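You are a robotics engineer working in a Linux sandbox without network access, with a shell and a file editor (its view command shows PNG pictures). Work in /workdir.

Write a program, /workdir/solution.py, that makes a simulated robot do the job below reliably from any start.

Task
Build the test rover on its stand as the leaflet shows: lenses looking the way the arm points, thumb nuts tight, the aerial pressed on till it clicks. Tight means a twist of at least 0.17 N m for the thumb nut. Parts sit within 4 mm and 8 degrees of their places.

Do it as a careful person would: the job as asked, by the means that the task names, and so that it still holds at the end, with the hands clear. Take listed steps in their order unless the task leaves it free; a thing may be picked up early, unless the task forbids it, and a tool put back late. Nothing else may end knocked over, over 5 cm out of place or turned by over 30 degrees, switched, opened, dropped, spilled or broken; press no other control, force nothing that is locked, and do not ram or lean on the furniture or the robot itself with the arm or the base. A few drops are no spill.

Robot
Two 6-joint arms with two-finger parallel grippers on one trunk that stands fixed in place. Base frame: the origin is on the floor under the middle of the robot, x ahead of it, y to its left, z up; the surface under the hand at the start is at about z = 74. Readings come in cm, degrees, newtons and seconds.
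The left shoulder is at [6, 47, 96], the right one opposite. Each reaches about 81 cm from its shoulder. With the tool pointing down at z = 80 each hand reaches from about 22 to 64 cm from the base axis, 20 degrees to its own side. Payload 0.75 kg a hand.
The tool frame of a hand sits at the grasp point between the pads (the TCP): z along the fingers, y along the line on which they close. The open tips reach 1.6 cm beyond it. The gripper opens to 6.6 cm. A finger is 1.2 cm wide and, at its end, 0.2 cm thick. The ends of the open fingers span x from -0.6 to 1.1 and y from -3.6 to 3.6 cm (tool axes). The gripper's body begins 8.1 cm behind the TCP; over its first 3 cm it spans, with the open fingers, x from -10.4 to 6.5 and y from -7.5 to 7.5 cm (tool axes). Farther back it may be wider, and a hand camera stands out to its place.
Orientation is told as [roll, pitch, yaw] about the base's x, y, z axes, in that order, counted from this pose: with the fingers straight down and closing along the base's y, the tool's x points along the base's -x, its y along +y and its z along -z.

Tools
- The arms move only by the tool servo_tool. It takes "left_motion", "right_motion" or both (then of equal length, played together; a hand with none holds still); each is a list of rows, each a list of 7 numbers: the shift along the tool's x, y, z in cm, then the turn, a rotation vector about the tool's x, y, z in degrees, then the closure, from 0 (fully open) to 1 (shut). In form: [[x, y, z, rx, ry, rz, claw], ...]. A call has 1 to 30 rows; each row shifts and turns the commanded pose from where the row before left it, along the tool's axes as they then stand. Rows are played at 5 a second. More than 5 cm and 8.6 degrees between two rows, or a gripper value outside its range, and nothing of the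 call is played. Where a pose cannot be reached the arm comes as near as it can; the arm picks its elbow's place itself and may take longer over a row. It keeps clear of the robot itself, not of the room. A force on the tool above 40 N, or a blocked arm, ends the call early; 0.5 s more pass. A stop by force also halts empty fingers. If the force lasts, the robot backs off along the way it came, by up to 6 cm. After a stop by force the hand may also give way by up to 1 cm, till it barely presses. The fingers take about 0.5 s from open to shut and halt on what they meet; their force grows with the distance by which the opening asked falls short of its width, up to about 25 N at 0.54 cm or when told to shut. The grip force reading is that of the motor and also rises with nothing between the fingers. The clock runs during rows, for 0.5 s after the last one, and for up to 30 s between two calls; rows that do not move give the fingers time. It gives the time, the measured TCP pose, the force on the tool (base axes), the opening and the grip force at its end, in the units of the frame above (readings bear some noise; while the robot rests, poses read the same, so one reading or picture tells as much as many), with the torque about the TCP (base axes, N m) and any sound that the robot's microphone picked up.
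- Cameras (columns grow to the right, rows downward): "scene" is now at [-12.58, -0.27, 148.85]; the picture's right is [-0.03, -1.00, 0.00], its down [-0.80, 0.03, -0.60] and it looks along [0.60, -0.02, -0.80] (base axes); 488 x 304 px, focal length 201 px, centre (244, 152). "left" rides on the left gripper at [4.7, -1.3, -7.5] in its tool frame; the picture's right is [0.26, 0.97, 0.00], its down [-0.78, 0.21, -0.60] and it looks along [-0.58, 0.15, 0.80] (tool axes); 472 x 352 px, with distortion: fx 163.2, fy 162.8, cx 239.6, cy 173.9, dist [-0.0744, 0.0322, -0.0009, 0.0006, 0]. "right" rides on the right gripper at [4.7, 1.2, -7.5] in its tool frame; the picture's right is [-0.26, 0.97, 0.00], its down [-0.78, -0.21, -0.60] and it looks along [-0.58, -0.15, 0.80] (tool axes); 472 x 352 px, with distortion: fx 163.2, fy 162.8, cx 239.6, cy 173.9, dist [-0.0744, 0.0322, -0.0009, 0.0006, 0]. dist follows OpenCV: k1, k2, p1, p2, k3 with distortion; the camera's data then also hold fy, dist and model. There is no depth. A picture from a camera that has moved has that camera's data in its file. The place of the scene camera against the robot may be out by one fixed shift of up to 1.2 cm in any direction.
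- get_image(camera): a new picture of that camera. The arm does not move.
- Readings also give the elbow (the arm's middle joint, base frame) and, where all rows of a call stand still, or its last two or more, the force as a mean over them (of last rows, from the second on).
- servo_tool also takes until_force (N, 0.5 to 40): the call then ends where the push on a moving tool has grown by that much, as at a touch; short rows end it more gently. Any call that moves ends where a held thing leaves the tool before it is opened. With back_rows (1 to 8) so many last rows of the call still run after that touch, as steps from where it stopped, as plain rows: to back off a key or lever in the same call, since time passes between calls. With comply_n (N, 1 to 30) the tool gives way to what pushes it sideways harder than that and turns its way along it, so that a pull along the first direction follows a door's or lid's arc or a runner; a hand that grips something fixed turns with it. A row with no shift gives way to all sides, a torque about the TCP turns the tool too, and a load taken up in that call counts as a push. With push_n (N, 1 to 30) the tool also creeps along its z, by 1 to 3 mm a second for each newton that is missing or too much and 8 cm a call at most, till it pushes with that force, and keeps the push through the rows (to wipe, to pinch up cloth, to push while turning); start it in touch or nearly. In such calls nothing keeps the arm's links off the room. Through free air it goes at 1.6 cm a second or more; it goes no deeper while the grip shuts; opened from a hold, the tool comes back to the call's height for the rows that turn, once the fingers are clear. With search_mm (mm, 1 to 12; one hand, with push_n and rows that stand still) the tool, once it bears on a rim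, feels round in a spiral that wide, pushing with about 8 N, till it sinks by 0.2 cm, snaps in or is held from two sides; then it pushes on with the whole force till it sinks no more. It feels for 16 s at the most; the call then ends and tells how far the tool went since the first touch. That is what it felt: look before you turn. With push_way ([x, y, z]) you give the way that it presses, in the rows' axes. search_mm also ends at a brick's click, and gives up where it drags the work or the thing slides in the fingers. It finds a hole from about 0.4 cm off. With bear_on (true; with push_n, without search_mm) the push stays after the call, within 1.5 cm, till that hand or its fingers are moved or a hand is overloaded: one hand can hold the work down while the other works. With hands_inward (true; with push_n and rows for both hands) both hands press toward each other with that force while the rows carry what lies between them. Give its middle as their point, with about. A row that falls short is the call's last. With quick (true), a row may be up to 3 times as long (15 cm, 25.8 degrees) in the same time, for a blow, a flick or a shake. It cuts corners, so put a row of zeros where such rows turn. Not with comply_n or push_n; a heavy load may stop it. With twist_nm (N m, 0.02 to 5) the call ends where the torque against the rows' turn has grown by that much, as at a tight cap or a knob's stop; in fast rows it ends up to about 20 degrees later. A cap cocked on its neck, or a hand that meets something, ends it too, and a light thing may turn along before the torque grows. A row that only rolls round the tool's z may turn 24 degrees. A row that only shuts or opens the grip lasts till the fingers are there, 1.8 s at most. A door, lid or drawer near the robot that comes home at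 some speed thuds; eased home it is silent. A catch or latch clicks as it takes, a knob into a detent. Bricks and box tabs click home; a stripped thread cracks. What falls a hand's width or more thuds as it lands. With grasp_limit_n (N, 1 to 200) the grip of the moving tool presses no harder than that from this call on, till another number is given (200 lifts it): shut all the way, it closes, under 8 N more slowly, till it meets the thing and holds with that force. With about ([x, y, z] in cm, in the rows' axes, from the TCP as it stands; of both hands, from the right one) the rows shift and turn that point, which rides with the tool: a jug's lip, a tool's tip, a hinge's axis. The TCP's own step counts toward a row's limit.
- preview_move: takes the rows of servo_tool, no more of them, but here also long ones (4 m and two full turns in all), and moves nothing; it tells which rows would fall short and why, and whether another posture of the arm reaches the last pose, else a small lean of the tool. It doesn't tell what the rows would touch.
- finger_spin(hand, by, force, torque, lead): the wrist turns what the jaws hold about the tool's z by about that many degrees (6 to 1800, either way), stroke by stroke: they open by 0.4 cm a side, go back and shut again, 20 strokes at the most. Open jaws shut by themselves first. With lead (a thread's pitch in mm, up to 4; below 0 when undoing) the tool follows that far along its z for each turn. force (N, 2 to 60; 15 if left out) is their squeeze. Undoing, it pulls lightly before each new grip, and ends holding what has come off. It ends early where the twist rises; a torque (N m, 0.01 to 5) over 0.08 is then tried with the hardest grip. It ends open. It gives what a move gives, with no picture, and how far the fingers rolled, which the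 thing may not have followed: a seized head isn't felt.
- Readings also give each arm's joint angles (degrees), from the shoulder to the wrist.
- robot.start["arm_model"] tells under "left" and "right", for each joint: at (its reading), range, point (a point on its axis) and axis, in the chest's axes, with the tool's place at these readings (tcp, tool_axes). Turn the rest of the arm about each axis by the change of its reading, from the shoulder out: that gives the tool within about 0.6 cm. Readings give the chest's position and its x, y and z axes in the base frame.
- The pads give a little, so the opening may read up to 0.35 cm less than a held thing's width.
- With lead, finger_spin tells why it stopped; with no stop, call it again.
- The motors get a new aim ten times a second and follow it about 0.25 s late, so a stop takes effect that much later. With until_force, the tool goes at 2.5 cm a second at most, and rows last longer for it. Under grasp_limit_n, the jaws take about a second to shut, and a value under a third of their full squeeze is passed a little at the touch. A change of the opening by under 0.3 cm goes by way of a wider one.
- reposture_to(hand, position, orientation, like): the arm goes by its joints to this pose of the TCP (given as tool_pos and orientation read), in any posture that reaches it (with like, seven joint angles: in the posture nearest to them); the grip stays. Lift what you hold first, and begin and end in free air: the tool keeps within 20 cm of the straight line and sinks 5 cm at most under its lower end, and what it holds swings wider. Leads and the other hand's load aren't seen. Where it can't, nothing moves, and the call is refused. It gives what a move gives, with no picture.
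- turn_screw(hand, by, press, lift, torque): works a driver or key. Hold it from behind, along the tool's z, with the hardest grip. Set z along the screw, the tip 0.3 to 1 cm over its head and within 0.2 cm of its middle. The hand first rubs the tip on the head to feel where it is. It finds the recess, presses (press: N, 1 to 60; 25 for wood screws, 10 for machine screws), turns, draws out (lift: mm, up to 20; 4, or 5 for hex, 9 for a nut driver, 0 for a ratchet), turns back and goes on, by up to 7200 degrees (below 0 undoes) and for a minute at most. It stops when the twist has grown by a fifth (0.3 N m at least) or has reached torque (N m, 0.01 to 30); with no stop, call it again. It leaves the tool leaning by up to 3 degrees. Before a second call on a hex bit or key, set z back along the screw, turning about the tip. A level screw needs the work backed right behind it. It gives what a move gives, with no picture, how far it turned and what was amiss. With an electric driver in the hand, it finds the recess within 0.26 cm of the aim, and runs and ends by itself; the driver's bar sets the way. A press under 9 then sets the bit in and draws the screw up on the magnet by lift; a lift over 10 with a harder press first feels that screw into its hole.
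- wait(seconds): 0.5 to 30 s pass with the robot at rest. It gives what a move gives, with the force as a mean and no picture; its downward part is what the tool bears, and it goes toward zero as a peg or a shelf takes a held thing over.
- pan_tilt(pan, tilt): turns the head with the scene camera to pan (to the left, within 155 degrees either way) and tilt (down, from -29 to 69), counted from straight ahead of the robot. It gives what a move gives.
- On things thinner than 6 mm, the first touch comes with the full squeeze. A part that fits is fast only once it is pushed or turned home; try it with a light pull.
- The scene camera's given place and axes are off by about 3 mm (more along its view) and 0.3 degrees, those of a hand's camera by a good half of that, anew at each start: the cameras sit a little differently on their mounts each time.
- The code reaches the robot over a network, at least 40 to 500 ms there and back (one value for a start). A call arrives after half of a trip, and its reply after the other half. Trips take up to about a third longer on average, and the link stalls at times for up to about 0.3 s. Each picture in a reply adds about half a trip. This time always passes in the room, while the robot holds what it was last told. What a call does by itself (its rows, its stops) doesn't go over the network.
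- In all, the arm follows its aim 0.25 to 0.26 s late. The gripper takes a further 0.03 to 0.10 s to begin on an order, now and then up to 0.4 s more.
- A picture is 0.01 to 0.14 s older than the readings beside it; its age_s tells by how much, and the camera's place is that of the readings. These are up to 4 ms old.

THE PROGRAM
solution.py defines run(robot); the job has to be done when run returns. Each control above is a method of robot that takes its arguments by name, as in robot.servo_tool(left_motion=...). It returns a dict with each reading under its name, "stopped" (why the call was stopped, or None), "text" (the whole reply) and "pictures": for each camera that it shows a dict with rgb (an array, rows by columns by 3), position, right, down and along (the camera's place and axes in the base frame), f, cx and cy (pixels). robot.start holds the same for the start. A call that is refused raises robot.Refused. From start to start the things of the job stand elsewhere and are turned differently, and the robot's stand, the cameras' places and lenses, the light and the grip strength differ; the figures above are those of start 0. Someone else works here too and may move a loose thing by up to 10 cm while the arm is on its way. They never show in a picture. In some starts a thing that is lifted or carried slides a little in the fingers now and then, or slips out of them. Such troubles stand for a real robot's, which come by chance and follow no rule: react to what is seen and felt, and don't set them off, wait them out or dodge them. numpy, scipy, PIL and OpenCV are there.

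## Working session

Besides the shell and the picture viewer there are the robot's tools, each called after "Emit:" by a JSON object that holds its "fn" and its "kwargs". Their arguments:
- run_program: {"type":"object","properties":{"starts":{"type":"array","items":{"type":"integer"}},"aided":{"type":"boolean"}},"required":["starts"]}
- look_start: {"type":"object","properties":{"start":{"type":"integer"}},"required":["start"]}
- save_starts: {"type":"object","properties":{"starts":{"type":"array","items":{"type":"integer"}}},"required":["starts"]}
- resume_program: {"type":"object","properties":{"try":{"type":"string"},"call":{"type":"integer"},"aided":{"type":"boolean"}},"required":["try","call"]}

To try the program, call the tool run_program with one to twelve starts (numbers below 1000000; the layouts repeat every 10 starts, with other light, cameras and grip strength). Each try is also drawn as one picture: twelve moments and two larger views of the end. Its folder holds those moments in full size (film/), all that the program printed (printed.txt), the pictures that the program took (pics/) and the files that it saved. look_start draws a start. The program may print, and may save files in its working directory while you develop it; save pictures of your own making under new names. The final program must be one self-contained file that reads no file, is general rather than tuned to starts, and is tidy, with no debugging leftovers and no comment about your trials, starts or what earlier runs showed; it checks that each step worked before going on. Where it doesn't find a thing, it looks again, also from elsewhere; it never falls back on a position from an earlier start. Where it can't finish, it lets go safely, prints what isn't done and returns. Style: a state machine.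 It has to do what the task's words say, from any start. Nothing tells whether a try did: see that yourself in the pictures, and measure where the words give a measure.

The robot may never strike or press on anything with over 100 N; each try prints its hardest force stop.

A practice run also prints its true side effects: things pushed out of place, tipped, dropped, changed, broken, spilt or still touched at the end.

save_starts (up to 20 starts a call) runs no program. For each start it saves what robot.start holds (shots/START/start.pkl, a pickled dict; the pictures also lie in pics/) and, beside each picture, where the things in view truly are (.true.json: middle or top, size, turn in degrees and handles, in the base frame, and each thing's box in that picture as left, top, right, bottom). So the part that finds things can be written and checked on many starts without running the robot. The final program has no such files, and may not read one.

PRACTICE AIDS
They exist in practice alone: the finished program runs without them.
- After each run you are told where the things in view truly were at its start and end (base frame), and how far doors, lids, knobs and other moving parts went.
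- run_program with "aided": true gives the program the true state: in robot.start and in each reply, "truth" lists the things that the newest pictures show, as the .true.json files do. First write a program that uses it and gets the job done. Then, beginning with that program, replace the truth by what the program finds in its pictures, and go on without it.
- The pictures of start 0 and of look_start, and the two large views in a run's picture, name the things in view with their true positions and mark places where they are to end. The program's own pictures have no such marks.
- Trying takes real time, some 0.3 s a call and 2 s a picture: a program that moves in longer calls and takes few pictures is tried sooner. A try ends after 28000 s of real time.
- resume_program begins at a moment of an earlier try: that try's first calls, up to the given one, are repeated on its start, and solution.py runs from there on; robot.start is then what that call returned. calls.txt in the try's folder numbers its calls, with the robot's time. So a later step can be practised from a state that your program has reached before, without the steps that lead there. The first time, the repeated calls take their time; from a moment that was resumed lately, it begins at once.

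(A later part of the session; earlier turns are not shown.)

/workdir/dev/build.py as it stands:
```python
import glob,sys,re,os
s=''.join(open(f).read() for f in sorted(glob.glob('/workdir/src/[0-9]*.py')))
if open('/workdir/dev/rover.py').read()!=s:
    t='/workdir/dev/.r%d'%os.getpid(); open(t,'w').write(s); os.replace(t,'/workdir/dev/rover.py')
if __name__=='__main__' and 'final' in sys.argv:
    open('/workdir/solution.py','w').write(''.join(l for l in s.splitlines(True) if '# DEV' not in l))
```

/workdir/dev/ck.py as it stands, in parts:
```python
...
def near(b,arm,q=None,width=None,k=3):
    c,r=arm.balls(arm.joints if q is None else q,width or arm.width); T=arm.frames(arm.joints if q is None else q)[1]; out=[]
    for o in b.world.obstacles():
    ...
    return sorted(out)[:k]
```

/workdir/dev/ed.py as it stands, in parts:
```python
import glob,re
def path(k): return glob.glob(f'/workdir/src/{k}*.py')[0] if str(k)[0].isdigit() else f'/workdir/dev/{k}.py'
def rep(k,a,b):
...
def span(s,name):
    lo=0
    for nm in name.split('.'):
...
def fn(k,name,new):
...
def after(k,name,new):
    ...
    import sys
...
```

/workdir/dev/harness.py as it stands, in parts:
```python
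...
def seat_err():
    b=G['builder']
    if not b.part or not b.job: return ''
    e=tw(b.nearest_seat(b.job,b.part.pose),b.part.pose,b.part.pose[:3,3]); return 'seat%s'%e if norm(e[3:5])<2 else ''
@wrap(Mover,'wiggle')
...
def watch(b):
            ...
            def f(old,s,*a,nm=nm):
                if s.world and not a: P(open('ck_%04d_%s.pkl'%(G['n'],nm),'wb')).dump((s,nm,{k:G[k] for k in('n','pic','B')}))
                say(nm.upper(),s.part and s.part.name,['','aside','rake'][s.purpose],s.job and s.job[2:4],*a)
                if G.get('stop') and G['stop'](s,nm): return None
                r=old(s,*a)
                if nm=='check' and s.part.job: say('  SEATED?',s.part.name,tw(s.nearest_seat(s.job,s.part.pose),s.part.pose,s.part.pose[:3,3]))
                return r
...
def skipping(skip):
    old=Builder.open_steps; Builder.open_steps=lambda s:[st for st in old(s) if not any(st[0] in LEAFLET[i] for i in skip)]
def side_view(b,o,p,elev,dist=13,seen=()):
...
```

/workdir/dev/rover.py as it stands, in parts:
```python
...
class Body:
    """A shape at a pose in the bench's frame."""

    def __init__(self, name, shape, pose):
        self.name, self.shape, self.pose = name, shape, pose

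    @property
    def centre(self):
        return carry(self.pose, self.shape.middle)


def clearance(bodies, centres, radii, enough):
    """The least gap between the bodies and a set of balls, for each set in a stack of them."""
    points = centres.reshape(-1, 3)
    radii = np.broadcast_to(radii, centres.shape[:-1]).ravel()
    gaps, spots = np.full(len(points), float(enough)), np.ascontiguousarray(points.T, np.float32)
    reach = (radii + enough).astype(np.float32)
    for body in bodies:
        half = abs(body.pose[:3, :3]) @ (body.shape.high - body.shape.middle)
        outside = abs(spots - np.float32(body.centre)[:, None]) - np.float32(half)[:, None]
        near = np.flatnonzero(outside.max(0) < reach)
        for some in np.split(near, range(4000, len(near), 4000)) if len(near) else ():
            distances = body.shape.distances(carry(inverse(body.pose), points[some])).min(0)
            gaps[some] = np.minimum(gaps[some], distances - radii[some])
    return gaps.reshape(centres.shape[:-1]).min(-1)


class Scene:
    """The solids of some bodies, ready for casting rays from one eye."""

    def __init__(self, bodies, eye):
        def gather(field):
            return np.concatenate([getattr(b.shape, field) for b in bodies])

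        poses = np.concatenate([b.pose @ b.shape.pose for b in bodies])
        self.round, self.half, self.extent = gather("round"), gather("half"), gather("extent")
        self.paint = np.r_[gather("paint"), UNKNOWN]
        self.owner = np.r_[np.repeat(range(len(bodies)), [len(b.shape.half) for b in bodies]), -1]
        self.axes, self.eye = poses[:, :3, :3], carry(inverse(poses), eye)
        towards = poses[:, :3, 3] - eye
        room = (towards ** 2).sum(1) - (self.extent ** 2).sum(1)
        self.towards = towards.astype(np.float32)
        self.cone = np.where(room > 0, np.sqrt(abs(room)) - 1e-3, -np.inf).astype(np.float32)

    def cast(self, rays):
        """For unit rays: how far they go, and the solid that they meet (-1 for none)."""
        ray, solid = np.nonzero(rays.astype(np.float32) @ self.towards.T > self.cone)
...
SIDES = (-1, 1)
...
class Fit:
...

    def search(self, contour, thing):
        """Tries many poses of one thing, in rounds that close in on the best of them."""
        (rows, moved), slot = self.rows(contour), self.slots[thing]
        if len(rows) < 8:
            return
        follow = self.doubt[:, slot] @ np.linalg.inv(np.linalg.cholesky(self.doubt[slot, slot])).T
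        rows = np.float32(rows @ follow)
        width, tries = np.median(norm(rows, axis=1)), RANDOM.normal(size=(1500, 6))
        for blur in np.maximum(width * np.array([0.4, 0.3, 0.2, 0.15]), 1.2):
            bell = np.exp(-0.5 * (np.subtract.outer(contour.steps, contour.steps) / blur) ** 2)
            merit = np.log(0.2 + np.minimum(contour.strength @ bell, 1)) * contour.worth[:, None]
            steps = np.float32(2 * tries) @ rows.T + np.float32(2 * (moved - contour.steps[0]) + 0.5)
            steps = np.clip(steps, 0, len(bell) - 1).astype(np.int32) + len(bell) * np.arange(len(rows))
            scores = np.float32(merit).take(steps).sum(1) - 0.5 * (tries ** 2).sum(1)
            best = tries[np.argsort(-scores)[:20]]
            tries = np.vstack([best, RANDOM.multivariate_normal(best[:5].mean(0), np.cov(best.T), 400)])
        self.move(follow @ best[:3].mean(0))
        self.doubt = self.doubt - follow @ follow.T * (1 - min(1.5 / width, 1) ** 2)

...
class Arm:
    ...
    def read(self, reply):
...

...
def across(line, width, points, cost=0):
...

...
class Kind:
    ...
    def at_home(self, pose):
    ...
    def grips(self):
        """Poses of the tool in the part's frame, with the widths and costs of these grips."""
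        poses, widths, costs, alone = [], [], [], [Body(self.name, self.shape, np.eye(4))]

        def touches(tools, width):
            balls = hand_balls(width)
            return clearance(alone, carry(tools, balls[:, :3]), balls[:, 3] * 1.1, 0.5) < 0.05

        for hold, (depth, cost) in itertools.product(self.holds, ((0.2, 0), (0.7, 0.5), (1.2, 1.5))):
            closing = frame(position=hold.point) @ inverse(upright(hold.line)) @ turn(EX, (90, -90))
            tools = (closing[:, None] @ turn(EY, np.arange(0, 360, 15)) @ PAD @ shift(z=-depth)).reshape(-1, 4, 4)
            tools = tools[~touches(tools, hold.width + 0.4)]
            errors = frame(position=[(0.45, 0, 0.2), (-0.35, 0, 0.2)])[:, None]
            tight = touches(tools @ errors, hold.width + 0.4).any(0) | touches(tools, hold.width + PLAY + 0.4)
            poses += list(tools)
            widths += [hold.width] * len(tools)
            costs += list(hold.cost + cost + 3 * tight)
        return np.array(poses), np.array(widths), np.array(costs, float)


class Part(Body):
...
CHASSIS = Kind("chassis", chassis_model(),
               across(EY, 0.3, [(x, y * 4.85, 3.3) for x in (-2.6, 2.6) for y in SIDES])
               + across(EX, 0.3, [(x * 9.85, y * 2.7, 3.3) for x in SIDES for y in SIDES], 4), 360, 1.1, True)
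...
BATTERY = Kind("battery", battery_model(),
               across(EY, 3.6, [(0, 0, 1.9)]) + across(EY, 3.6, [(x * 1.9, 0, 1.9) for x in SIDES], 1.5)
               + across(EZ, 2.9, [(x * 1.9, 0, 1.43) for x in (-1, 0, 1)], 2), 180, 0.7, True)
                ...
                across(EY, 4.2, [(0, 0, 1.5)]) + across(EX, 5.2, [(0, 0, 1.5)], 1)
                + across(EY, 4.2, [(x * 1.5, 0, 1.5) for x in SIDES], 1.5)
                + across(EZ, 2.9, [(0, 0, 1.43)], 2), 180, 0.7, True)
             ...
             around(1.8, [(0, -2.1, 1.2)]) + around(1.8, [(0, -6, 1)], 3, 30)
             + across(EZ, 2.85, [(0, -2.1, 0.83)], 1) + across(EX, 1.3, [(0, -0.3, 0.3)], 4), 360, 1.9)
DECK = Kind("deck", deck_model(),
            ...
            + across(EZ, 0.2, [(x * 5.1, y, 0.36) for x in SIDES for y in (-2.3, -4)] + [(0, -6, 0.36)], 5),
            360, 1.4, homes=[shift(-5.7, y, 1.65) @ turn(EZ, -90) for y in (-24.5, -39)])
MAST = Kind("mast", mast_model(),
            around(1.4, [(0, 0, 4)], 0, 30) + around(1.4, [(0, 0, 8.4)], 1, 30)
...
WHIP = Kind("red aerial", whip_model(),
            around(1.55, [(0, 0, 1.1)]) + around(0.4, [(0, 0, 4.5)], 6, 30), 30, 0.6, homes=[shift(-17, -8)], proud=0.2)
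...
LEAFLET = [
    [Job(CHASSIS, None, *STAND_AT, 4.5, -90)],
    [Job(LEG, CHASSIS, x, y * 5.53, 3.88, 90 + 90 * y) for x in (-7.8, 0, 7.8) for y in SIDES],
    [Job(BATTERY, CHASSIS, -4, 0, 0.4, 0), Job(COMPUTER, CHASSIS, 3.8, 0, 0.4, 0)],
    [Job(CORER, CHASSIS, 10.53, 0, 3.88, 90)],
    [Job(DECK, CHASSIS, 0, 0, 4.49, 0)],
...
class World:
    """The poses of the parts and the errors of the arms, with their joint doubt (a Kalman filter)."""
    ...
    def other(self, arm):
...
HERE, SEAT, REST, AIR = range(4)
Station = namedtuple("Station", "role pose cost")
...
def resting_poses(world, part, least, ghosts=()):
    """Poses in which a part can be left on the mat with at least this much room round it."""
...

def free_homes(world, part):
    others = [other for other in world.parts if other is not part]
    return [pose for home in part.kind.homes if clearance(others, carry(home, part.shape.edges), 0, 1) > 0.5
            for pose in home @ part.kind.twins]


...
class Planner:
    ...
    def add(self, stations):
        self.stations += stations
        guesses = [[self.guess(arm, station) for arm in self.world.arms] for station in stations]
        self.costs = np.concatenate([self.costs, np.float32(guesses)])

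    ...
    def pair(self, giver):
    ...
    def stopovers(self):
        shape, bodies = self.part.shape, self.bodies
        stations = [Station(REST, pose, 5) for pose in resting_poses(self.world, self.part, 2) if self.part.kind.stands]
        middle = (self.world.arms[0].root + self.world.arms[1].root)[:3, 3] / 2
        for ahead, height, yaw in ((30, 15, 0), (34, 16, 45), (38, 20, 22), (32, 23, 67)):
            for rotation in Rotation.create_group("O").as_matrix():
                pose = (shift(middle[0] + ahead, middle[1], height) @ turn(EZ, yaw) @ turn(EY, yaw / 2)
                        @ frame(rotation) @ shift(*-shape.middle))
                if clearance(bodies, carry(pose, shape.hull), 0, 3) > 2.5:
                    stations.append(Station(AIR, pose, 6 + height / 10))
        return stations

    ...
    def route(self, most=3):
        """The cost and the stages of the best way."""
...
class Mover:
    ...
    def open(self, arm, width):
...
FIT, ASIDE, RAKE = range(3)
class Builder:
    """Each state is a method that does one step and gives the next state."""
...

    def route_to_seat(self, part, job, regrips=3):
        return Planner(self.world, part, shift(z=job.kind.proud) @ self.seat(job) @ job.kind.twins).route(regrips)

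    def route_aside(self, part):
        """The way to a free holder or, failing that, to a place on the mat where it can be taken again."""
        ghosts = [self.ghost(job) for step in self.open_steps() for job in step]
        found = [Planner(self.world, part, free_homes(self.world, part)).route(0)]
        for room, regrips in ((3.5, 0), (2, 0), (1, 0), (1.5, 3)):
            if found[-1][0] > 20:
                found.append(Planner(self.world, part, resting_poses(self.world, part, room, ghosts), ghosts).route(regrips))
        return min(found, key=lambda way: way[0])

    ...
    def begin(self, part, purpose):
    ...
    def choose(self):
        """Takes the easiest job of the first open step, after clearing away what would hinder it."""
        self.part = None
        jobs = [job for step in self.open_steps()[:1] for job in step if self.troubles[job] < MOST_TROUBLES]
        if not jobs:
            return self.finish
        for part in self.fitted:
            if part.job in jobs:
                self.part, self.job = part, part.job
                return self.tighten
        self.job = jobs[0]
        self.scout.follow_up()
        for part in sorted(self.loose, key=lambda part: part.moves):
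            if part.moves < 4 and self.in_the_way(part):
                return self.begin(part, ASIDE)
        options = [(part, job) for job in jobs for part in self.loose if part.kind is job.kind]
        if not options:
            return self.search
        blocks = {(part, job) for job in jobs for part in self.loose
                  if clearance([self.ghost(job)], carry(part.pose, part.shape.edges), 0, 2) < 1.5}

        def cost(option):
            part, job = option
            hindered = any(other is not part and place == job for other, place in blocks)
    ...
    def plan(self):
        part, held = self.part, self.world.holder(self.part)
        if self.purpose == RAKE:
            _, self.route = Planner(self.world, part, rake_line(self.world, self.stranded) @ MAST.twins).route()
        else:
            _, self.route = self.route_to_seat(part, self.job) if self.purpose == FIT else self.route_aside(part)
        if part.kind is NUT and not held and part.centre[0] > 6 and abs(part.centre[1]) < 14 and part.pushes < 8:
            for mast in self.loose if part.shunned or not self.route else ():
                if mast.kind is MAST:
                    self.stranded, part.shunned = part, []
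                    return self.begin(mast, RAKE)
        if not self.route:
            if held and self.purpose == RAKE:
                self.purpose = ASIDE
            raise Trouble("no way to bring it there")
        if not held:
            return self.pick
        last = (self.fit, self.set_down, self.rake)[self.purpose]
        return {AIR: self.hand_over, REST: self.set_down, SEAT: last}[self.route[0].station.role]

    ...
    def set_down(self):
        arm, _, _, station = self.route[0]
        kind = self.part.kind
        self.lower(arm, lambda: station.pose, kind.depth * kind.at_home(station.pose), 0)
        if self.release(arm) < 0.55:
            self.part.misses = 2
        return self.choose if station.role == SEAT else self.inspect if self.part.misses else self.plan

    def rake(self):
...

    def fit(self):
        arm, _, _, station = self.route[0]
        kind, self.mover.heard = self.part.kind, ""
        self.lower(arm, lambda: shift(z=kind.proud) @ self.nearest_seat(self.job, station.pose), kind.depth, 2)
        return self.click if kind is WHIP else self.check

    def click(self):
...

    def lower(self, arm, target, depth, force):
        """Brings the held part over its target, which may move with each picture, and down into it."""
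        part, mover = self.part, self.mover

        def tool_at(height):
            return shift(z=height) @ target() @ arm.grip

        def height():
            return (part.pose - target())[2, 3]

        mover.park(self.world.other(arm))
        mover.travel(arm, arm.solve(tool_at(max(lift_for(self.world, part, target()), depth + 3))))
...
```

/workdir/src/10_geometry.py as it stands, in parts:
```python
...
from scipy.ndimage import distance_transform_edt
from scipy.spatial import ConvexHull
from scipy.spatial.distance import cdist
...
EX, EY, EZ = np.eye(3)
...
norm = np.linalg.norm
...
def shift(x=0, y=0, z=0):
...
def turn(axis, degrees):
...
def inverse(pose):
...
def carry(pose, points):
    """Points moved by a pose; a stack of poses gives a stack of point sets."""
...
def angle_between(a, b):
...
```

```bash
cd /workdir/dev; sed -n 1,22p ../src/10_geometry.py; cat > /tmp/e.py <<'E'
from ed import *
import re
s=open(path(80)).read()
a=s.index("    @property\n    def fitted"); b=s.index("    def route_to_seat")
s=s[:a]+s[b:]
for k in 'fitted loose seat nearest_seat sits open_steps ghost'.split(): s=re.sub(r'self\.%s\b'%k,'self.world.'+k,s)
s=s.replace("self.world.sits(self.part)","self.world.sits(self.part, self.job)").replace("self.world.sits(part)","self.world.sits(part, part.job)")
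open(path(80),'w').write(s)
after(60,'World.lacks','''
    @property
    def fitted(self):
        return sorted((part for part in self.parts if part.job), key=lambda part: part.kind is not CHASSIS)

    @property
    def loose(self):
        return [part for part in self.parts if not part.job]

    def open_steps(self):
        done = [part.job for part in self.fitted if part.fast]
        return list(filter(None, ([job for job in step if job not in done] for step in LEAFLET)))

    def open_jobs(self, kind=None):
        return [job for step in self.open_steps() for job in step if kind in (None, job.kind)]

    def seat(self, job):
        """The pose that a job's part is to have."""
        if job is None:
            return np.eye(4)
        under = next((other for step in LEAFLET for other in step if other.kind is job.onto), None)
        base = next((part.pose for part in self.fitted if part.job == under), self.seat(under))
        return base @ shift(job.x, job.y, job.z) @ turn(EZ, job.yaw)

    def nearest_seat(self, job, pose):
        seats = self.seat(job) @ job.kind.twins
        if job.kind.round:
            local = inverse(seats[0]) @ pose
            return seats[0] @ turn(EZ, np.degrees(np.arctan2(local[1, 0], local[0, 0])))
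        return seats[angle_between(seats, pose).argmin()]

    def sits(self, part, job):
        seat = self.nearest_seat(job, part.pose)
        off = (part.pose - seat)[:3, 3]
        off[2] -= np.clip(off[2], -0.2, 0 if part.fast else part.kind.proud)
        return norm(off) < 0.3 and angle_between(part.pose, seat) < 6.5

    def ghost(self, job):
        return Part(job.kind, self.seat(job))
''')
fn(70,'free_homes','''
def vacant(world, part, poses):
    """Those of the poses that no other loose part is near."""
    others = [other for other in world.loose if other is not part]
    return [twin for pose in poses if clearance(others, carry(pose, part.shape.edges), 0, 1) > 0.5
            for twin in pose @ part.kind.twins]
''')
rep(70,"""        stations = [Station(REST, pose, 5) for pose in resting_poses(self.world, self.part, 2) if self.part.kind.stands]
""","""        kind = self.part.kind
        seats = [self.world.seat(job) for job in self.world.open_steps()[0] if job.kind is kind]
        rests = (resting_poses(self.world, self.part, 1.5) if kind.stands
                 else vacant(self.world, self.part, kind.homes + (seats if len(seats) > 1 else [])))
        stations = [Station(REST, pose, 5) for pose in rests]
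""")
rep(70,"Station(AIR, pose, 6 + height / 10)","Station(AIR, pose, 8 + height / 10)")
rep(80,"free_homes(self.world, part)).route(0)]","vacant(self.world, part, part.kind.homes), ghosts).route(0)]")
rep(80,"[self.world.ghost(job) for step in self.world.open_steps() for job in step]\n        found","[self.world.ghost(job) for job in self.world.open_jobs()]\n        found")
rep(55,"turn(EY, np.arange(0, 360, 15))","turn(EY, tilts)")
rep(55,"""        for hold, (depth, cost)""","""        tilts = np.arange(0, 360, 15 if len(self.holds) > 12 else 7.5)
        for hold, (depth, cost)""")
rep(55,"[(0, -0.3, 0.3)], 4), 360, 1.9)","[(0, -0.3, 0.3)], 4), 360, 1.9,\n             homes=shift(-17, -14, 3.14) @ turn(EZ, range(0, 360, 90)))")
rep(55,"homes=[shift(-5.7, y, 1.65) @ turn(EZ, -90) for y in (-24.5, -39)])","\n            homes=[shift(0.38 * x - 5.3, y, 1.65) @ turn(EZ, 90 * x) for x in SIDES for y in (-24.5, -39)])")
rep(55,"360, 1.4, \n","360, 1.4,\n")
rep(55,"""+ across(EY, 4.2, [(x * 1.5, 0, 1.5) for x in SIDES], 1.5)""","""+ across(EY, 4.2, [(x * 1.5, 0, 1.9) for x in (-1, 0, 1)], 1.5) + across(EX, 5.2, [(0, 0, 1.9)], 2)""")
rep(55,"""across(EY, 3.6, [(x * 1.9, 0, 1.9) for x in SIDES], 1.5)""","""across(EY, 3.6, [(x * 1.9, 0, 2.3) for x in (-1, 0, 1)], 1.5)""")
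rep(80,"""        kind = self.part.kind
        self.lower(arm, lambda: station.pose, kind.depth * kind.at_home(station.pose), 0)
""","""        self.lower(arm, station.pose)
""")
fn(80,'Builder.fit','''
    def fit(self):
        self.mover.heard = ""
        self.lower(self.route[0].arm, self.route[0].station.pose)
        return self.click if self.part.kind is WHIP else self.check
''')
rep(80,'''    def lower(self, arm, target, depth, force):
        """Brings the held part over its target, which may move with each picture, and down into it."""
        part, mover = self.part, self.mover
''','''    def lower(self, arm, pose):
        """Brings the held part over a place and down into it. A seat on the rover may move with each picture."""
        part, kind, mover = self.part, self.part.kind, self.mover
        job = next((job for job in self.world.open_jobs(kind) if self.world.sits(Part(kind, pose), job)), None)
        depth, force = (kind.depth, 2) if job or kind.at_home(pose) else (0, 0)

        def target():
            return shift(z=kind.proud) @ self.world.nearest_seat(job, pose) if job else pose
''')
s=open(path(80)).read()
a=s.index("        options = [(part, job)"); b=s.index("    def search")
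s=s[:a]+'''        parts = [part for part in self.world.loose if any(part.kind is job.kind for job in jobs)]
        if not parts:
            return self.search
        part, self.job = self.first_of(parts, jobs)
        return self.begin(part, FIT)

'''+s[b:]
s=s.replace("Takes the easiest job of","Takes a job of")
open(path(80),'w').write(s)
after(80,'Builder.in_the_way','''
    def first_of(self, parts, jobs):
        """Shares out parts among jobs. The hardest goes first, while the easy seats can still serve as holders."""
        costs = np.array([[min(self.route_to_seat(part, job, 0)[0], 20) if part.kind is job.kind else 999
                           for job in jobs] for part in parts])
        blocks = np.array([[clearance([self.world.ghost(job)], carry(part.pose, part.shape.edges), 0, 2) < 1.5
                            for job in jobs] for part in parts])
        hindered = blocks.sum(0) > blocks

        def urgency(pair):
            part, job = parts[pair[0]], jobs[pair[1]]
            far = norm(self.world.seat(job)[:3, 3] - part.centre) / 10 + self.world.seat(job)[0, 3] / 5
            return (costs[pair] < 999, not hindered[pair], blocks[pair[0]].any(),
                    costs[pair] + far - 5 * self.troubles[job] - 8 * part.moves)

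        row, column = max(zip(*linear_sum_assignment(costs + 30 * hindered * blocks.any(1)[:, None])), key=urgency)
        return parts[row], jobs[column]
''')
rep(80,"""        if self.purpose == RAKE:
            _, self.route""","""        if self.purpose == FIT and not held and part.kind is not WHIP and self.world.sits(part, self.job):
            part.job = self.job
            return self.choose
        if self.purpose == RAKE:
            _, self.route""")
rep(10,"from scipy.spatial import","from scipy.optimize import linear_sum_assignment\nfrom scipy.spatial import")
s=open(path('harness')).read().replace('b.nearest_seat','b.world.nearest_seat').replace('s.nearest_seat','s.world.nearest_seat').replace('old=Builder.open_steps; Builder.open_steps','old=World.open_steps; World.open_steps'); open(path('harness'),'w').write(s)
s=open(path('dry')).read().replace('b.seat','w.seat'); open(path('dry'),'w').write(s)
E
./py /tmp/e.py; ./py build.py; (./py dry.py 0 1 2 3 4 > /tmp/o1 2>&1 & ./py dry.py 5 6 7 8 9 > /tmp/o2 2>&1; wait); cat /tmp/o1 /tmp/o2 | tail -20
```

```text
"""Builds the test rover on its stand.

Every thing on the bench is described by boxes and rods. Pictures are matched against these
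models, which places the cameras and the parts in the frame of the bench (origin on the mat under
the middle of the stand). A state machine takes the leaflet's steps in their order: it finds the
part, plans grips and regrips, picks, fits and checks it. Lengths are in cm, angles in degrees.
"""
import os

os.environ.setdefault("OPENBLAS_NUM_THREADS", "1")

import itertools
from collections import Counter, namedtuple
from functools import cached_property

import cv2
import numpy as np
from scipy.linalg import block_diag
from scipy.ndimage import distance_transform_edt
from scipy.spatial import ConvexHull
from scipy.spatial.distance import cdist
from scipy.spatial.transform import Rotation
0 *battery r22@-18,-44, *nut r15@-18,-26, RAKE mast r45 x1, *nut r30@-16,-22, chassis r30, leg l30_>l53^>r45_>r30(41), leg l48^>r75^>l30^>r45(44), leg l60, leg r0, leg l45, MISSING wheel leg, computer r8, battery r15, arm r75^>l83^>r45(32), deck r15, nut r15, nut r30, wing r22, wing r0, dish r30, aerial r15, mast r30, head r0
1 *dish r15@-17,-1, RAKE mast l45 x8, chassis l23, leg l15_>r69^>l95^>r45(37), leg l45, leg l45, leg l30, leg l30, leg l15, battery r46^>l30(22), computer r38, arm l33^>r30(19), TROUBLE deck [  4. -34.   1.], TROUBLE deck [  4. -34.   1.], TROUBLE thumb nut [11. 20.  1.], nut l15, wing r59^>l53^>r90^>l52(48), wing r38, aerial l30, dish l30, mast l45, head l23_>l52
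2 *head r8@8,-18, RAKE mast r60 x2, *nut r30@-18,-34, chassis l38, TROUBLE wheel leg [ 7. 32.  5.], leg l95^>r30^>l48^>r45(44), TROUBLE wheel leg [ 7. 40.  5.], leg l30_>l45, leg r45, TROUBLE wheel leg [ 7. 40.  5.], leg l15_>l30, leg l15, battery r38, computer r22, arm r90^>l44^>r15(32), deck r30, TROUBLE thumb nut [-23.  20.   0.], TROUBLE thumb nut [-23.  20.   0.], nut r15, wing r30^>l90^>r45(29), wing r15, dish r45, aerial r30, mast r30, head r8_>r22
3 *computer r8@6,-18, *head r8@-18,-26, *nut r30@-18,-34, chassis l15, leg l30^>r30(15), leg l45, leg l45, leg l45, leg l30, leg l15, battery r30, computer r15, TROUBLE coring arm [-21. -12.   1.], TROUBLE coring arm [-21. -12.   1.], deck r30, nut l75, nut r15, wing r38, wing r15, dish l45, aerial l15, mast l45, head r15
4 *computer r15@-18,-22, *arm r0@-6,18, *head r8@8,-18, *nut r15@-10,-18, chassis r22, leg l84^>r30(21), leg l68^>r60(29), leg l69^>r90^>l48^>r15(42), leg r45, leg r60, leg r45, battery r15, computer r15, arm r90^>l83^>r15(31), deck r15, nut r15, nut r15, wing r30, wing r15, dish r15, aerial r15, mast r30, head r15
5 *dish r15@-17,-1, *nut r15@-18,-32, chassis r30, leg r15, leg l85^>r45(36), leg l48^>r75^>l30^>r45(45), leg l30_>l60(19), leg l45, MISSING wheel leg, battery r15, computer r8, arm r56^>l109^>r30(32), deck r15, nut r15, nut r30, wing r23, wing r0, aerial r15, mast r30, dish r30, head r22
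6 *head l15@-10,20, RAKE mast l45 x2, RAKE mast l30 x1, *nut r30@-18,-40, chassis l15, leg l48^>r30(16), leg l45, leg l30, leg l45, leg l15, leg l15, battery r22, computer r22, arm r75^>l44^>r15(33), deck r30, nut l15, nut r15, wing r38, wing r15, dish r45, aerial l15, mast l45, head r52
7 *arm r15@-18,-34, chassis r45, leg l53^>r45_>r30_>r45(43), leg l30_>l53^>r45_>r30(41), leg l48^>r75^>l30^>r30(42), leg l60, leg l45, leg r30, battery r23, computer r15, arm r90^>l83^>r45(31), deck r15, nut l60, nut r15, wing r22, wing r0, dish r30, aerial r15, mast r30, head r22
8 *battery r22@-18,-42, *dish l15@-17,-1, chassis l15, leg l15, leg l45_>r45(18), leg l45, leg l45, leg l45, leg l30, computer r15, battery r30, TROUBLE coring arm [-25. -29.  -0.], TROUBLE coring arm [-25. -29.  -0.], deck r30, nut l30, MISSING thumb nut, wing r38, wing r15, aerial l15, mast l45, dish l30, head r30
9 *head r15@6,-18, chassis l38, leg l56^>r30^>l48^>r45(44), leg l30_>r83^>l95^>r30(32), TROUBLE wheel leg [ 7. 32.  5.], leg l60, TROUBLE wheel leg [ 7. 32.  5.], leg l30, leg l30, battery r38, computer r22, arm r15, deck r30, nut l15_>r15(14), nut l30, wing r30^>l90^>r45(30), wing r22, dish r45, aerial r30, mast r30, head r22_>r23
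```

```bash
cd /workdir; wc src/*.py; ls runs | tail -5
```

```text
   109    443   3682 src/10_geometry.py
   249   1623  13534 src/20_shapes.py
   136    819   5604 src/30_models.py
   243   1568  13356 src/40_vision.py
   161   1132   8090 src/50_arm.py
   114    971   6554 src/55_parts.py
   170    799   7386 src/60_world.py
   248   1642  14060 src/65_find.py
   278   1756  14999 src/70_plan.py
   148    800   7422 src/75_move.py
    85    476   4312 src/78_scout.py
   399   1940  18677 src/80_build.py
  2340  13969 117676 total
022_start7
023_start0
024_start0
025_start0
026_start0
```

```bash
cd /workdir; cat src/80_build.py
```

```text
# ---------------------------------------------------------------- the state machine

IN_HAND = spread((2, 3, 3), (0.15, 0.08, 0.15))
NUDGED = spread((0.3, 0.3, 0.7), (0.1, 0.1, 0.02))
FINE = np.array([0.09, 0.09, 0.35])
NUT_OPENING = 4.2
MOST_TROUBLES = 7
# What a part is taken for.
FIT, ASIDE, RAKE = range(3)


class Builder:
    """Each state is a method that does one step and gives the next state."""

    def __init__(self, robot):
        self.robot, self.world, self.mover, self.scout = robot, None, None, None
        self.job = self.part = self.route = self.stranded = None
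        self.purpose, self.troubles = FIT, Counter()

    def run(self, state):
        while state:
            try:
                state = state()
            except (Trouble, self.robot.Refused) as trouble:
                DEV_TROUBLE(trouble)  # DEV
                self.troubles[self.job] += 1
                state = self.recover if self.troubles[self.job] < MOST_TROUBLES + 6 else self.report

    # ---- bookkeeping

    def route_to_seat(self, part, job, regrips=3):
        return Planner(self.world, part, shift(z=job.kind.proud) @ self.world.seat(job) @ job.kind.twins).route(regrips)

    def route_aside(self, part):
        """The way to a free holder or, failing that, to a place on the mat where it can be taken again."""
        ghosts = [self.world.ghost(job) for job in self.world.open_jobs()]
        found = [Planner(self.world, part, vacant(self.world, part, part.kind.homes), ghosts).route(0)]
        for room, regrips in ((3.5, 0), (2, 0), (1, 0), (1.5, 3)):
            if found[-1][0] > 20:
                found.append(Planner(self.world, part, resting_poses(self.world, part, room, ghosts), ghosts).route(regrips))
        return min(found, key=lambda way: way[0])

    def in_the_way(self, part):
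        """Whether a loose part would hinder the steps before its own, or be shut in by them."""
        earlier = itertools.takewhile(lambda step: all(job.kind is not part.kind for job in step), self.world.open_steps())
        ghosts = [self.world.ghost(job) for step in earlier for job in step]
        gap = clearance(ghosts, carry(part.pose, part.shape.edges), 0, 6)
        return gap < 0.6 or gap < 6 and Planner(self.world, part, ghosts=ghosts).pick_cost() > 12

    def first_of(self, parts, jobs):
        """Shares out parts among jobs. The hardest goes first, while the easy seats can still serve as holders."""
        costs = np.array([[min(self.route_to_seat(part, job, 0)[0], 20) if part.kind is job.kind else 999
                           for job in jobs] for part in parts])
        blocks = np.array([[clearance([self.world.ghost(job)], carry(part.pose, part.shape.edges), 0, 2) < 1.5
                            for job in jobs] for part in parts])
        hindered = blocks.sum(0) > blocks

        def urgency(pair):
            part, job = parts[pair[0]], jobs[pair[1]]
            far = norm(self.world.seat(job)[:3, 3] - part.centre) / 10 + self.world.seat(job)[0, 3] / 5
            return (costs[pair] < 999, not hindered[pair], blocks[pair[0]].any(),
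                    costs[pair] + far - 5 * self.troubles[job] - 8 * part.moves)

        row, column = max(zip(*linear_sum_assignment(costs + 30 * hindered * blocks.any(1)[:, None])), key=urgency)
        return parts[row], jobs[column]

    def begin(self, part, purpose):
        self.part, self.purpose = part, purpose
        part.moves += 1
        return self.plan if part.kind.at_home(part.pose) and part.moves == 1 else self.inspect

    # ---- states

    def survey(self):
        picture, fixed = self.robot.start["pictures"]["scene"], World([]).fixed
        for pan in (0, -20, 20, None):
            base = find_bench(picture, fixed)
            if base is not None:
                break
            if pan is None:
                print("Not done: the stand was not found, so nothing is built.")
                return None
            self.robot.pan_tilt(pan=pan, tilt=48)
            picture = self.robot.get_image(camera="scene")["pictures"]["scene"]
        self.world = World([Arm(side, self.robot.start, base) for side in ("left", "right")], base)
        self.mover = Mover(self.robot, self.world)
        self.scout = Scout(self.mover)
        for arm in self.world.arms:
            self.mover.look(arm)
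        for _ in range(2):
            self.scout.sweep()
        return self.choose

    def choose(self):
        """Takes a job of the first open step, after clearing away what would hinder it."""
        self.part = None
        jobs = [job for step in self.world.open_steps()[:1] for job in step if self.troubles[job] < MOST_TROUBLES]
        if not jobs:
            return self.finish
        for part in self.world.fitted:
            if part.job in jobs:
                self.part, self.job = part, part.job
                return self.tighten
        self.job = jobs[0]
        self.scout.follow_up()
        for part in sorted(self.world.loose, key=lambda part: part.moves):
            if part.moves < 4 and self.in_the_way(part):
                return self.begin(part, ASIDE)
        parts = [part for part in self.world.loose if any(part.kind is job.kind for job in jobs)]
        if not parts:
            return self.search
        part, self.job = self.first_of(parts, jobs)
        return self.begin(part, FIT)

    def search(self):
        self.scout.sweep()
        self.troubles[self.job] += 2
        return self.choose

    def inspect(self):
        if not self.scout.inspect(self.part):
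            raise Trouble("the part is not where it was")
        return self.plan

    def plan(self):
        part, held = self.part, self.world.holder(self.part)
        if self.purpose == FIT and not held and part.kind is not WHIP and self.world.sits(part, self.job):
            part.job = self.job
            return self.choose
        if self.purpose == RAKE:
            _, self.route = Planner(self.world, part, rake_line(self.world, self.stranded) @ MAST.twins).route()
        else:
            _, self.route = self.route_to_seat(part, self.job) if self.purpose == FIT else self.route_aside(part)
        if part.kind is NUT and not held and part.centre[0] > 6 and abs(part.centre[1]) < 14 and part.pushes < 8:
            for mast in self.world.loose if part.shunned or not self.route else ():
                if mast.kind is MAST:
                    self.stranded, part.shunned = part, []
                    return self.begin(mast, RAKE)
        if not self.route:
            if held and self.purpose == RAKE:
                self.purpose = ASIDE
            raise Trouble("no way to bring it there")
        if not held:
            return self.pick
        last = (self.fit, self.set_down, self.rake)[self.purpose]
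        return {AIR: self.hand_over, REST: self.set_down, SEAT: last}[self.route[0].station.role]

    def pick(self):
        arm = self.route[0].arm
        self.mover.park(self.world.other(arm))
        self.take(self.route[0])
        self.mover.slide(arm, shift(z=lift_for(self.world, self.part, self.part.pose)) @ arm.tool)
        self.watch(arm)
        return self.plan

    def hand_over(self):
        (giver, _, _, station), stage = self.route[:2]
        self.mover.park(stage.arm)
        self.mover.travel(giver, giver.solve(station.pose @ giver.grip))
        self.watch(giver)
        self.take(stage)
        self.mover.open(giver, giver.width + PLAY + 0.3)
        self.mover.slide(giver, giver.tool @ shift(z=-STAND_OFF))
        self.mover.park(giver)
        self.watch(stage.arm)
        return self.plan

    def set_down(self):
        arm, _, _, station = self.route[0]
        self.lower(arm, station.pose)
        if self.release(arm) < 0.55:
            self.part.misses = 2
        return self.choose if station.role == SEAT else self.inspect if self.part.misses else self.plan

    def rake(self):
        """Pushes a nut that no hand can get at along the back of the stand, with the foot of the mast."""
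        (arm, _, _, station), nut, mover = self.route[0], self.stranded, self.mover
        way = rake_line(self.world, nut)[:3, 0]
        mover.park(self.world.other(arm))
        mover.travel(arm, arm.solve(shift(z=7) @ station.pose @ arm.grip))
        for height in (2.5, 0):
            self.watch(arm)
            mover.slide(arm, shift(z=height) @ station.pose @ arm.grip)
        mover.slide(arm, shift(*7 * way) @ station.pose @ arm.grip, 0.12)
        mover.slide(arm, shift(*8 * EZ - way) @ arm.tool)
        nut.pose, nut.pushes = shift(*6 * way) @ nut.pose, nut.pushes + 1
        if not self.scout.inspect(nut) or nut.pushes >= 8 or Planner(self.world, nut).pick_cost() < 7:
            self.purpose = ASIDE
        return self.plan

    def fit(self):
        self.mover.heard = ""
        self.lower(self.route[0].arm, self.route[0].station.pose)
        return self.click if self.part.kind is WHIP else self.check

    def click(self):
        """Presses the aerial on, harder and harder, till it clicks."""
        for _ in range(8):
            self.mover.press(self.world.holder(self.part), self.part.centre, 4)
            if "click" in self.mover.heard:
                self.part.fast = True
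                return self.check
        raise Trouble("it does not click")

    def check(self):
        self.part.job = self.job
        if self.release(self.world.holder(self.part)) < 0.55 or not self.world.sits(self.part, self.job):
            self.verify(self.part)
        return self.choose

    def tighten(self):
        """Screws the nut down, stroke by stroke, till it holds against more than the twist that counts as tight."""
        nut, mover = self.part, self.mover
        arm, grips = widest_swing(self.world, nut, NUT_OPENING)
        mover.park(self.world.other(arm))
        mover.open(arm, NUT_OPENING)
        mover.travel(arm, arm.solve(shift(*nut.pose[:3, 3] + 2 * EZ) @ grips[0]))
        if self.look(arm)[0] < 0.5:
            self.verify(nut)
            raise Trouble("the nut was not seen")
        turned, stalls = 0, 0
        while stalls < 3 and turned < 3100:
            angle, stalled = self.stroke(arm, grips, (0, 1 / 3, 2 / 3)[stalls], 1, 0.3)
            turned, stalls = turned + angle, stalls + 1 if stalled and angle < 45 else 0
        nut.fast = stalls == 3 or any(self.stroke(arm, grips, 0.5, 0.5, 0.19)[1] for _ in range(4))
        mover.slide(arm, shift(z=2) @ arm.tool @ shift(z=-3))
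        self.world.loosen([nut], spread(0, (0, 0, 0.4)))
        self.world.loosen(self.world.fitted, NUDGED)
        mover.look(arm)
        DEV_SAY("  NUT at", (nut.pose - self.world.seat(self.job))[:3, 3], turned, stalls, nut.fast)  # DEV
        if not nut.fast:
            raise Trouble("the nut does not get tight")
        return self.choose

    def recover(self):
        """Gets the hands clear, and goes on with what they still hold."""
        holder = self.world.holder(self.part)
        if holder and holder.width < self.part.kind.thinnest - 0.25:
            holder.part, holder, self.part.misses = None, None, 2
        for arm in sorted(self.world.arms, key=lambda arm: arm is holder):
            self.mover.withdraw(arm)
        self.world.loosen(self.world.fitted, NUDGED)
        if not holder:
            return self.choose
        if self.troubles[self.job] >= MOST_TROUBLES:
            self.purpose = ASIDE
        self.watch(holder)
        return self.plan

    def finish(self):
        for arm in self.world.arms:
            self.mover.park(arm)
        return self.report

    def report(self):
        for name, count in Counter(job.kind.name for step in self.world.open_steps() for job in step).items():
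            print(f"Not done: {count} x {name}")

    # ---- handling

    def opening(self, tool, width):
        """The widest opening for which there is room on the way to a grip."""
        widths = np.minimum(width + np.array([PLAY, 1.7, 2.4, 3.4]), WIDE_OPEN)
        tools = tool @ frame(position=np.outer((0, -1.5, -3, -STAND_OFF), EZ))
        gaps = hand_gaps(self.world.obstacles(), tools[:, None], widths, 0.8).min(0)
        return widths[gaps > gaps.max() - 0.05][-1]

    def look(self, arm):
        """Takes a picture. Gives how well it bears out the part's pose, and its view."""
        contour = self.mover.look(arm)
        if contour is None:
            return 0, None
        backing, count = contour.backing(self.part)
        return (backing * count + 0.6 * 8) / (count + 8), contour.view

    def watch(self, arm):
        """Looks at what the hand holds, which may have slid or swung in the fingers."""
        before = arm.grip
        self.world.loosen([self.part], IN_HAND / 4)
        backing, view = self.look(arm)
        if view and backing < 0.72 and self.scout.find_in_hand(arm, view):
            self.world.restart(self.part, IN_HAND)
            self.look(arm)
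        if angle_between(before, arm.grip) > 12:
            raise Trouble("it has turned in the fingers")

    def take(self, stage):
        arm, part, mover = stage.arm, self.part, self.mover
        giver = self.world.holder(part)
        mover.open(arm, stage.width + 1.5 if giver else self.opening(part.pose @ stage.grip, stage.width))
        mover.travel(arm, arm.solve(part.pose @ stage.grip @ shift(z=-STAND_OFF)))
        for back in (2.8, 0):
            self.world.loosen([part], NUDGED)
            if self.look(arm)[0] < 0.5:
                raise Trouble("the part is not where it was")
            tool = part.pose @ stage.grip @ shift(z=-back)
            mover.slide(arm, tool, 0.25, free=back > 0)
        part.shunned.append(stage.grip)
        mover.settle(arm, tool, tool[:3, 3], -2.8 * tool[:3, 2], 0.25, 2)
        mover.send(arm, [arm.aim] * 5, np.r_[np.linspace(arm.claw, claw_for(stage.width - 0.4), 4)[1:], 1, 1])
        if abs(arm.width - stage.width + 0.15) > 0.45:
            raise Trouble("the grip missed")
        part.shunned.pop()
        if giver:
            giver.part = None
        off = twist_between(np.eye(4), inverse(part.pose @ stage.grip) @ arm.tool, np.zeros(3))
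        arm.part, arm.grip = part, stage.grip @ screw(off * (0, 1, 0, 1, 0, 1))
        self.world.restart(part, IN_HAND)

    def lower(self, arm, pose):
        """Brings the held part over a place and down into it. A seat on the rover may move with each picture."""
        part, kind, mover = self.part, self.part.kind, self.mover
        job = next((job for job in self.world.open_jobs(kind) if self.world.sits(Part(kind, pose), job)), None)
        depth, force = (kind.depth, 2) if job or kind.at_home(pose) else (0, 0)

        def target():
            return shift(z=kind.proud) @ self.world.nearest_seat(job, pose) if job else pose

        def tool_at(height):
            return shift(z=height) @ target() @ arm.grip

        def height():
            return (part.pose - target())[2, 3]

        mover.park(self.world.other(arm))
        mover.travel(arm, arm.solve(tool_at(max(lift_for(self.world, part, target()), depth + 3))))
        for _ in range(3):
            self.watch(arm)
            mover.slide(arm, tool_at(depth + 1.5))
            self.watch(arm)
            mover.slide(arm, tool_at(depth + 0.45), 0.15)
            mover.settle(arm, tool_at(depth + 0.45), target()[:3, 3], 1.5 * EZ, FINE, 3 if depth else 0)
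            mover.slide(arm, tool_at(depth - 0.6), 0.12, free=False)
            if depth and height() > depth - 0.3:
                mover.wiggle(arm, 0.3)
            if not depth or height() < depth - 0.25:
                mover.slide(arm, tool_at(-0.2), 0.15, free=False)
                mover.press(arm, target()[:3, 3], force)
                if height() > 0.2:
                    mover.wiggle(arm, 0.4)
                self.world.loosen(self.world.fitted, NUDGED)
                self.watch(arm)
                if height() < 0.25:
                    return
            mover.slide(arm, tool_at(depth + 3), free=False)
            self.world.loosen(self.world.fitted, NUDGED)
        part.shunned.append(arm.grip)
        raise Trouble("it does not go in")

    def release(self, arm):
        """Lets go and draws back. Gives how well a picture bears out that the part has stayed."""
        part, mover = self.part, self.mover
        arm.part = None
        self.world.restart(part, spread(2, 0.15))
        self.world.loosen(self.world.fitted, NUDGED)
        mover.send(arm, [arm.aim_for(arm.joints, 0)])
        mover.open(arm, self.opening(arm.tool, arm.width + 0.2))
        mover.slide(arm, arm.tool @ shift(z=-STAND_OFF))
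        return self.look(arm)[0]

    def verify(self, part):
        """Looks at a fitted part from two sides, and then afresh, before it counts as loose again."""
        self.world.loosen([part], spread(2, 0.15))
        views, part.misses = [], 1
        for distance in (21, 23):
            views += self.scout.view(part.centre, distance, views)
        if (part.misses or not self.world.sits(part, part.job)) and not (self.scout.inspect(part) and self.world.sits(part, part.job)):
            part.job, part.fast = None, not part.kind.proud
            raise Trouble("it does not sit")

    def stroke(self, arm, grips, share, pace, twist):
        """Grips the nut so far into the swing and turns it on. Gives the angle, and whether the twist stopped it."""
        mover, tools = self.mover, shift(*self.world.seat(self.job)[:3, 3] + 0.4 * EZ) @ grips
        first = int(share * len(grips))
        back = np.linspace(angle_between(grips, arm.tool).argmin(), first, 12).round().astype(int)
        over = arm.solve(shift(z=1.8) @ tools[back])
        mover.trace(arm, [np.array([arm.joints, over[0]]), over, np.array([over[-1], arm.solve(tools[first])])],
                    (0.5, 2.5, 0.25), quick=True)
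        mover.settle(arm, tools[first], tools[first, :3, 3], 1.8 * EZ, 0.3, 2)
        mover.open(arm, 0)
        if abs(arm.width - NUT.holds[0].width) > 0.5:
            raise Trouble("the grip missed")
        try:
            mover.trace(arm, [arm.solve(tools[first:])], pace, False, twist_nm=twist)
            stalled = False
        except Stopped:
            stalled = True
        angle = 6 * (angle_between(grips, arm.tool).argmin() - first)
        DEV_SAY("  stroke", first, angle, len(grips), stalled, (arm.tool - tools[first + angle // 6])[:3, 3], arm.width, mover.reply[arm.side + "_moment"], "L%.1f" % arm.lean[5], (mover.reply["stopped"] or "")[10:90])  # DEV
        mover.open(arm, NUT_OPENING)
        return angle, stalled


def run(robot):
    builder = Builder(robot)
    builder.run(builder.survey)
DEV_TROUBLE = DEV_SAY = print  # DEV
```

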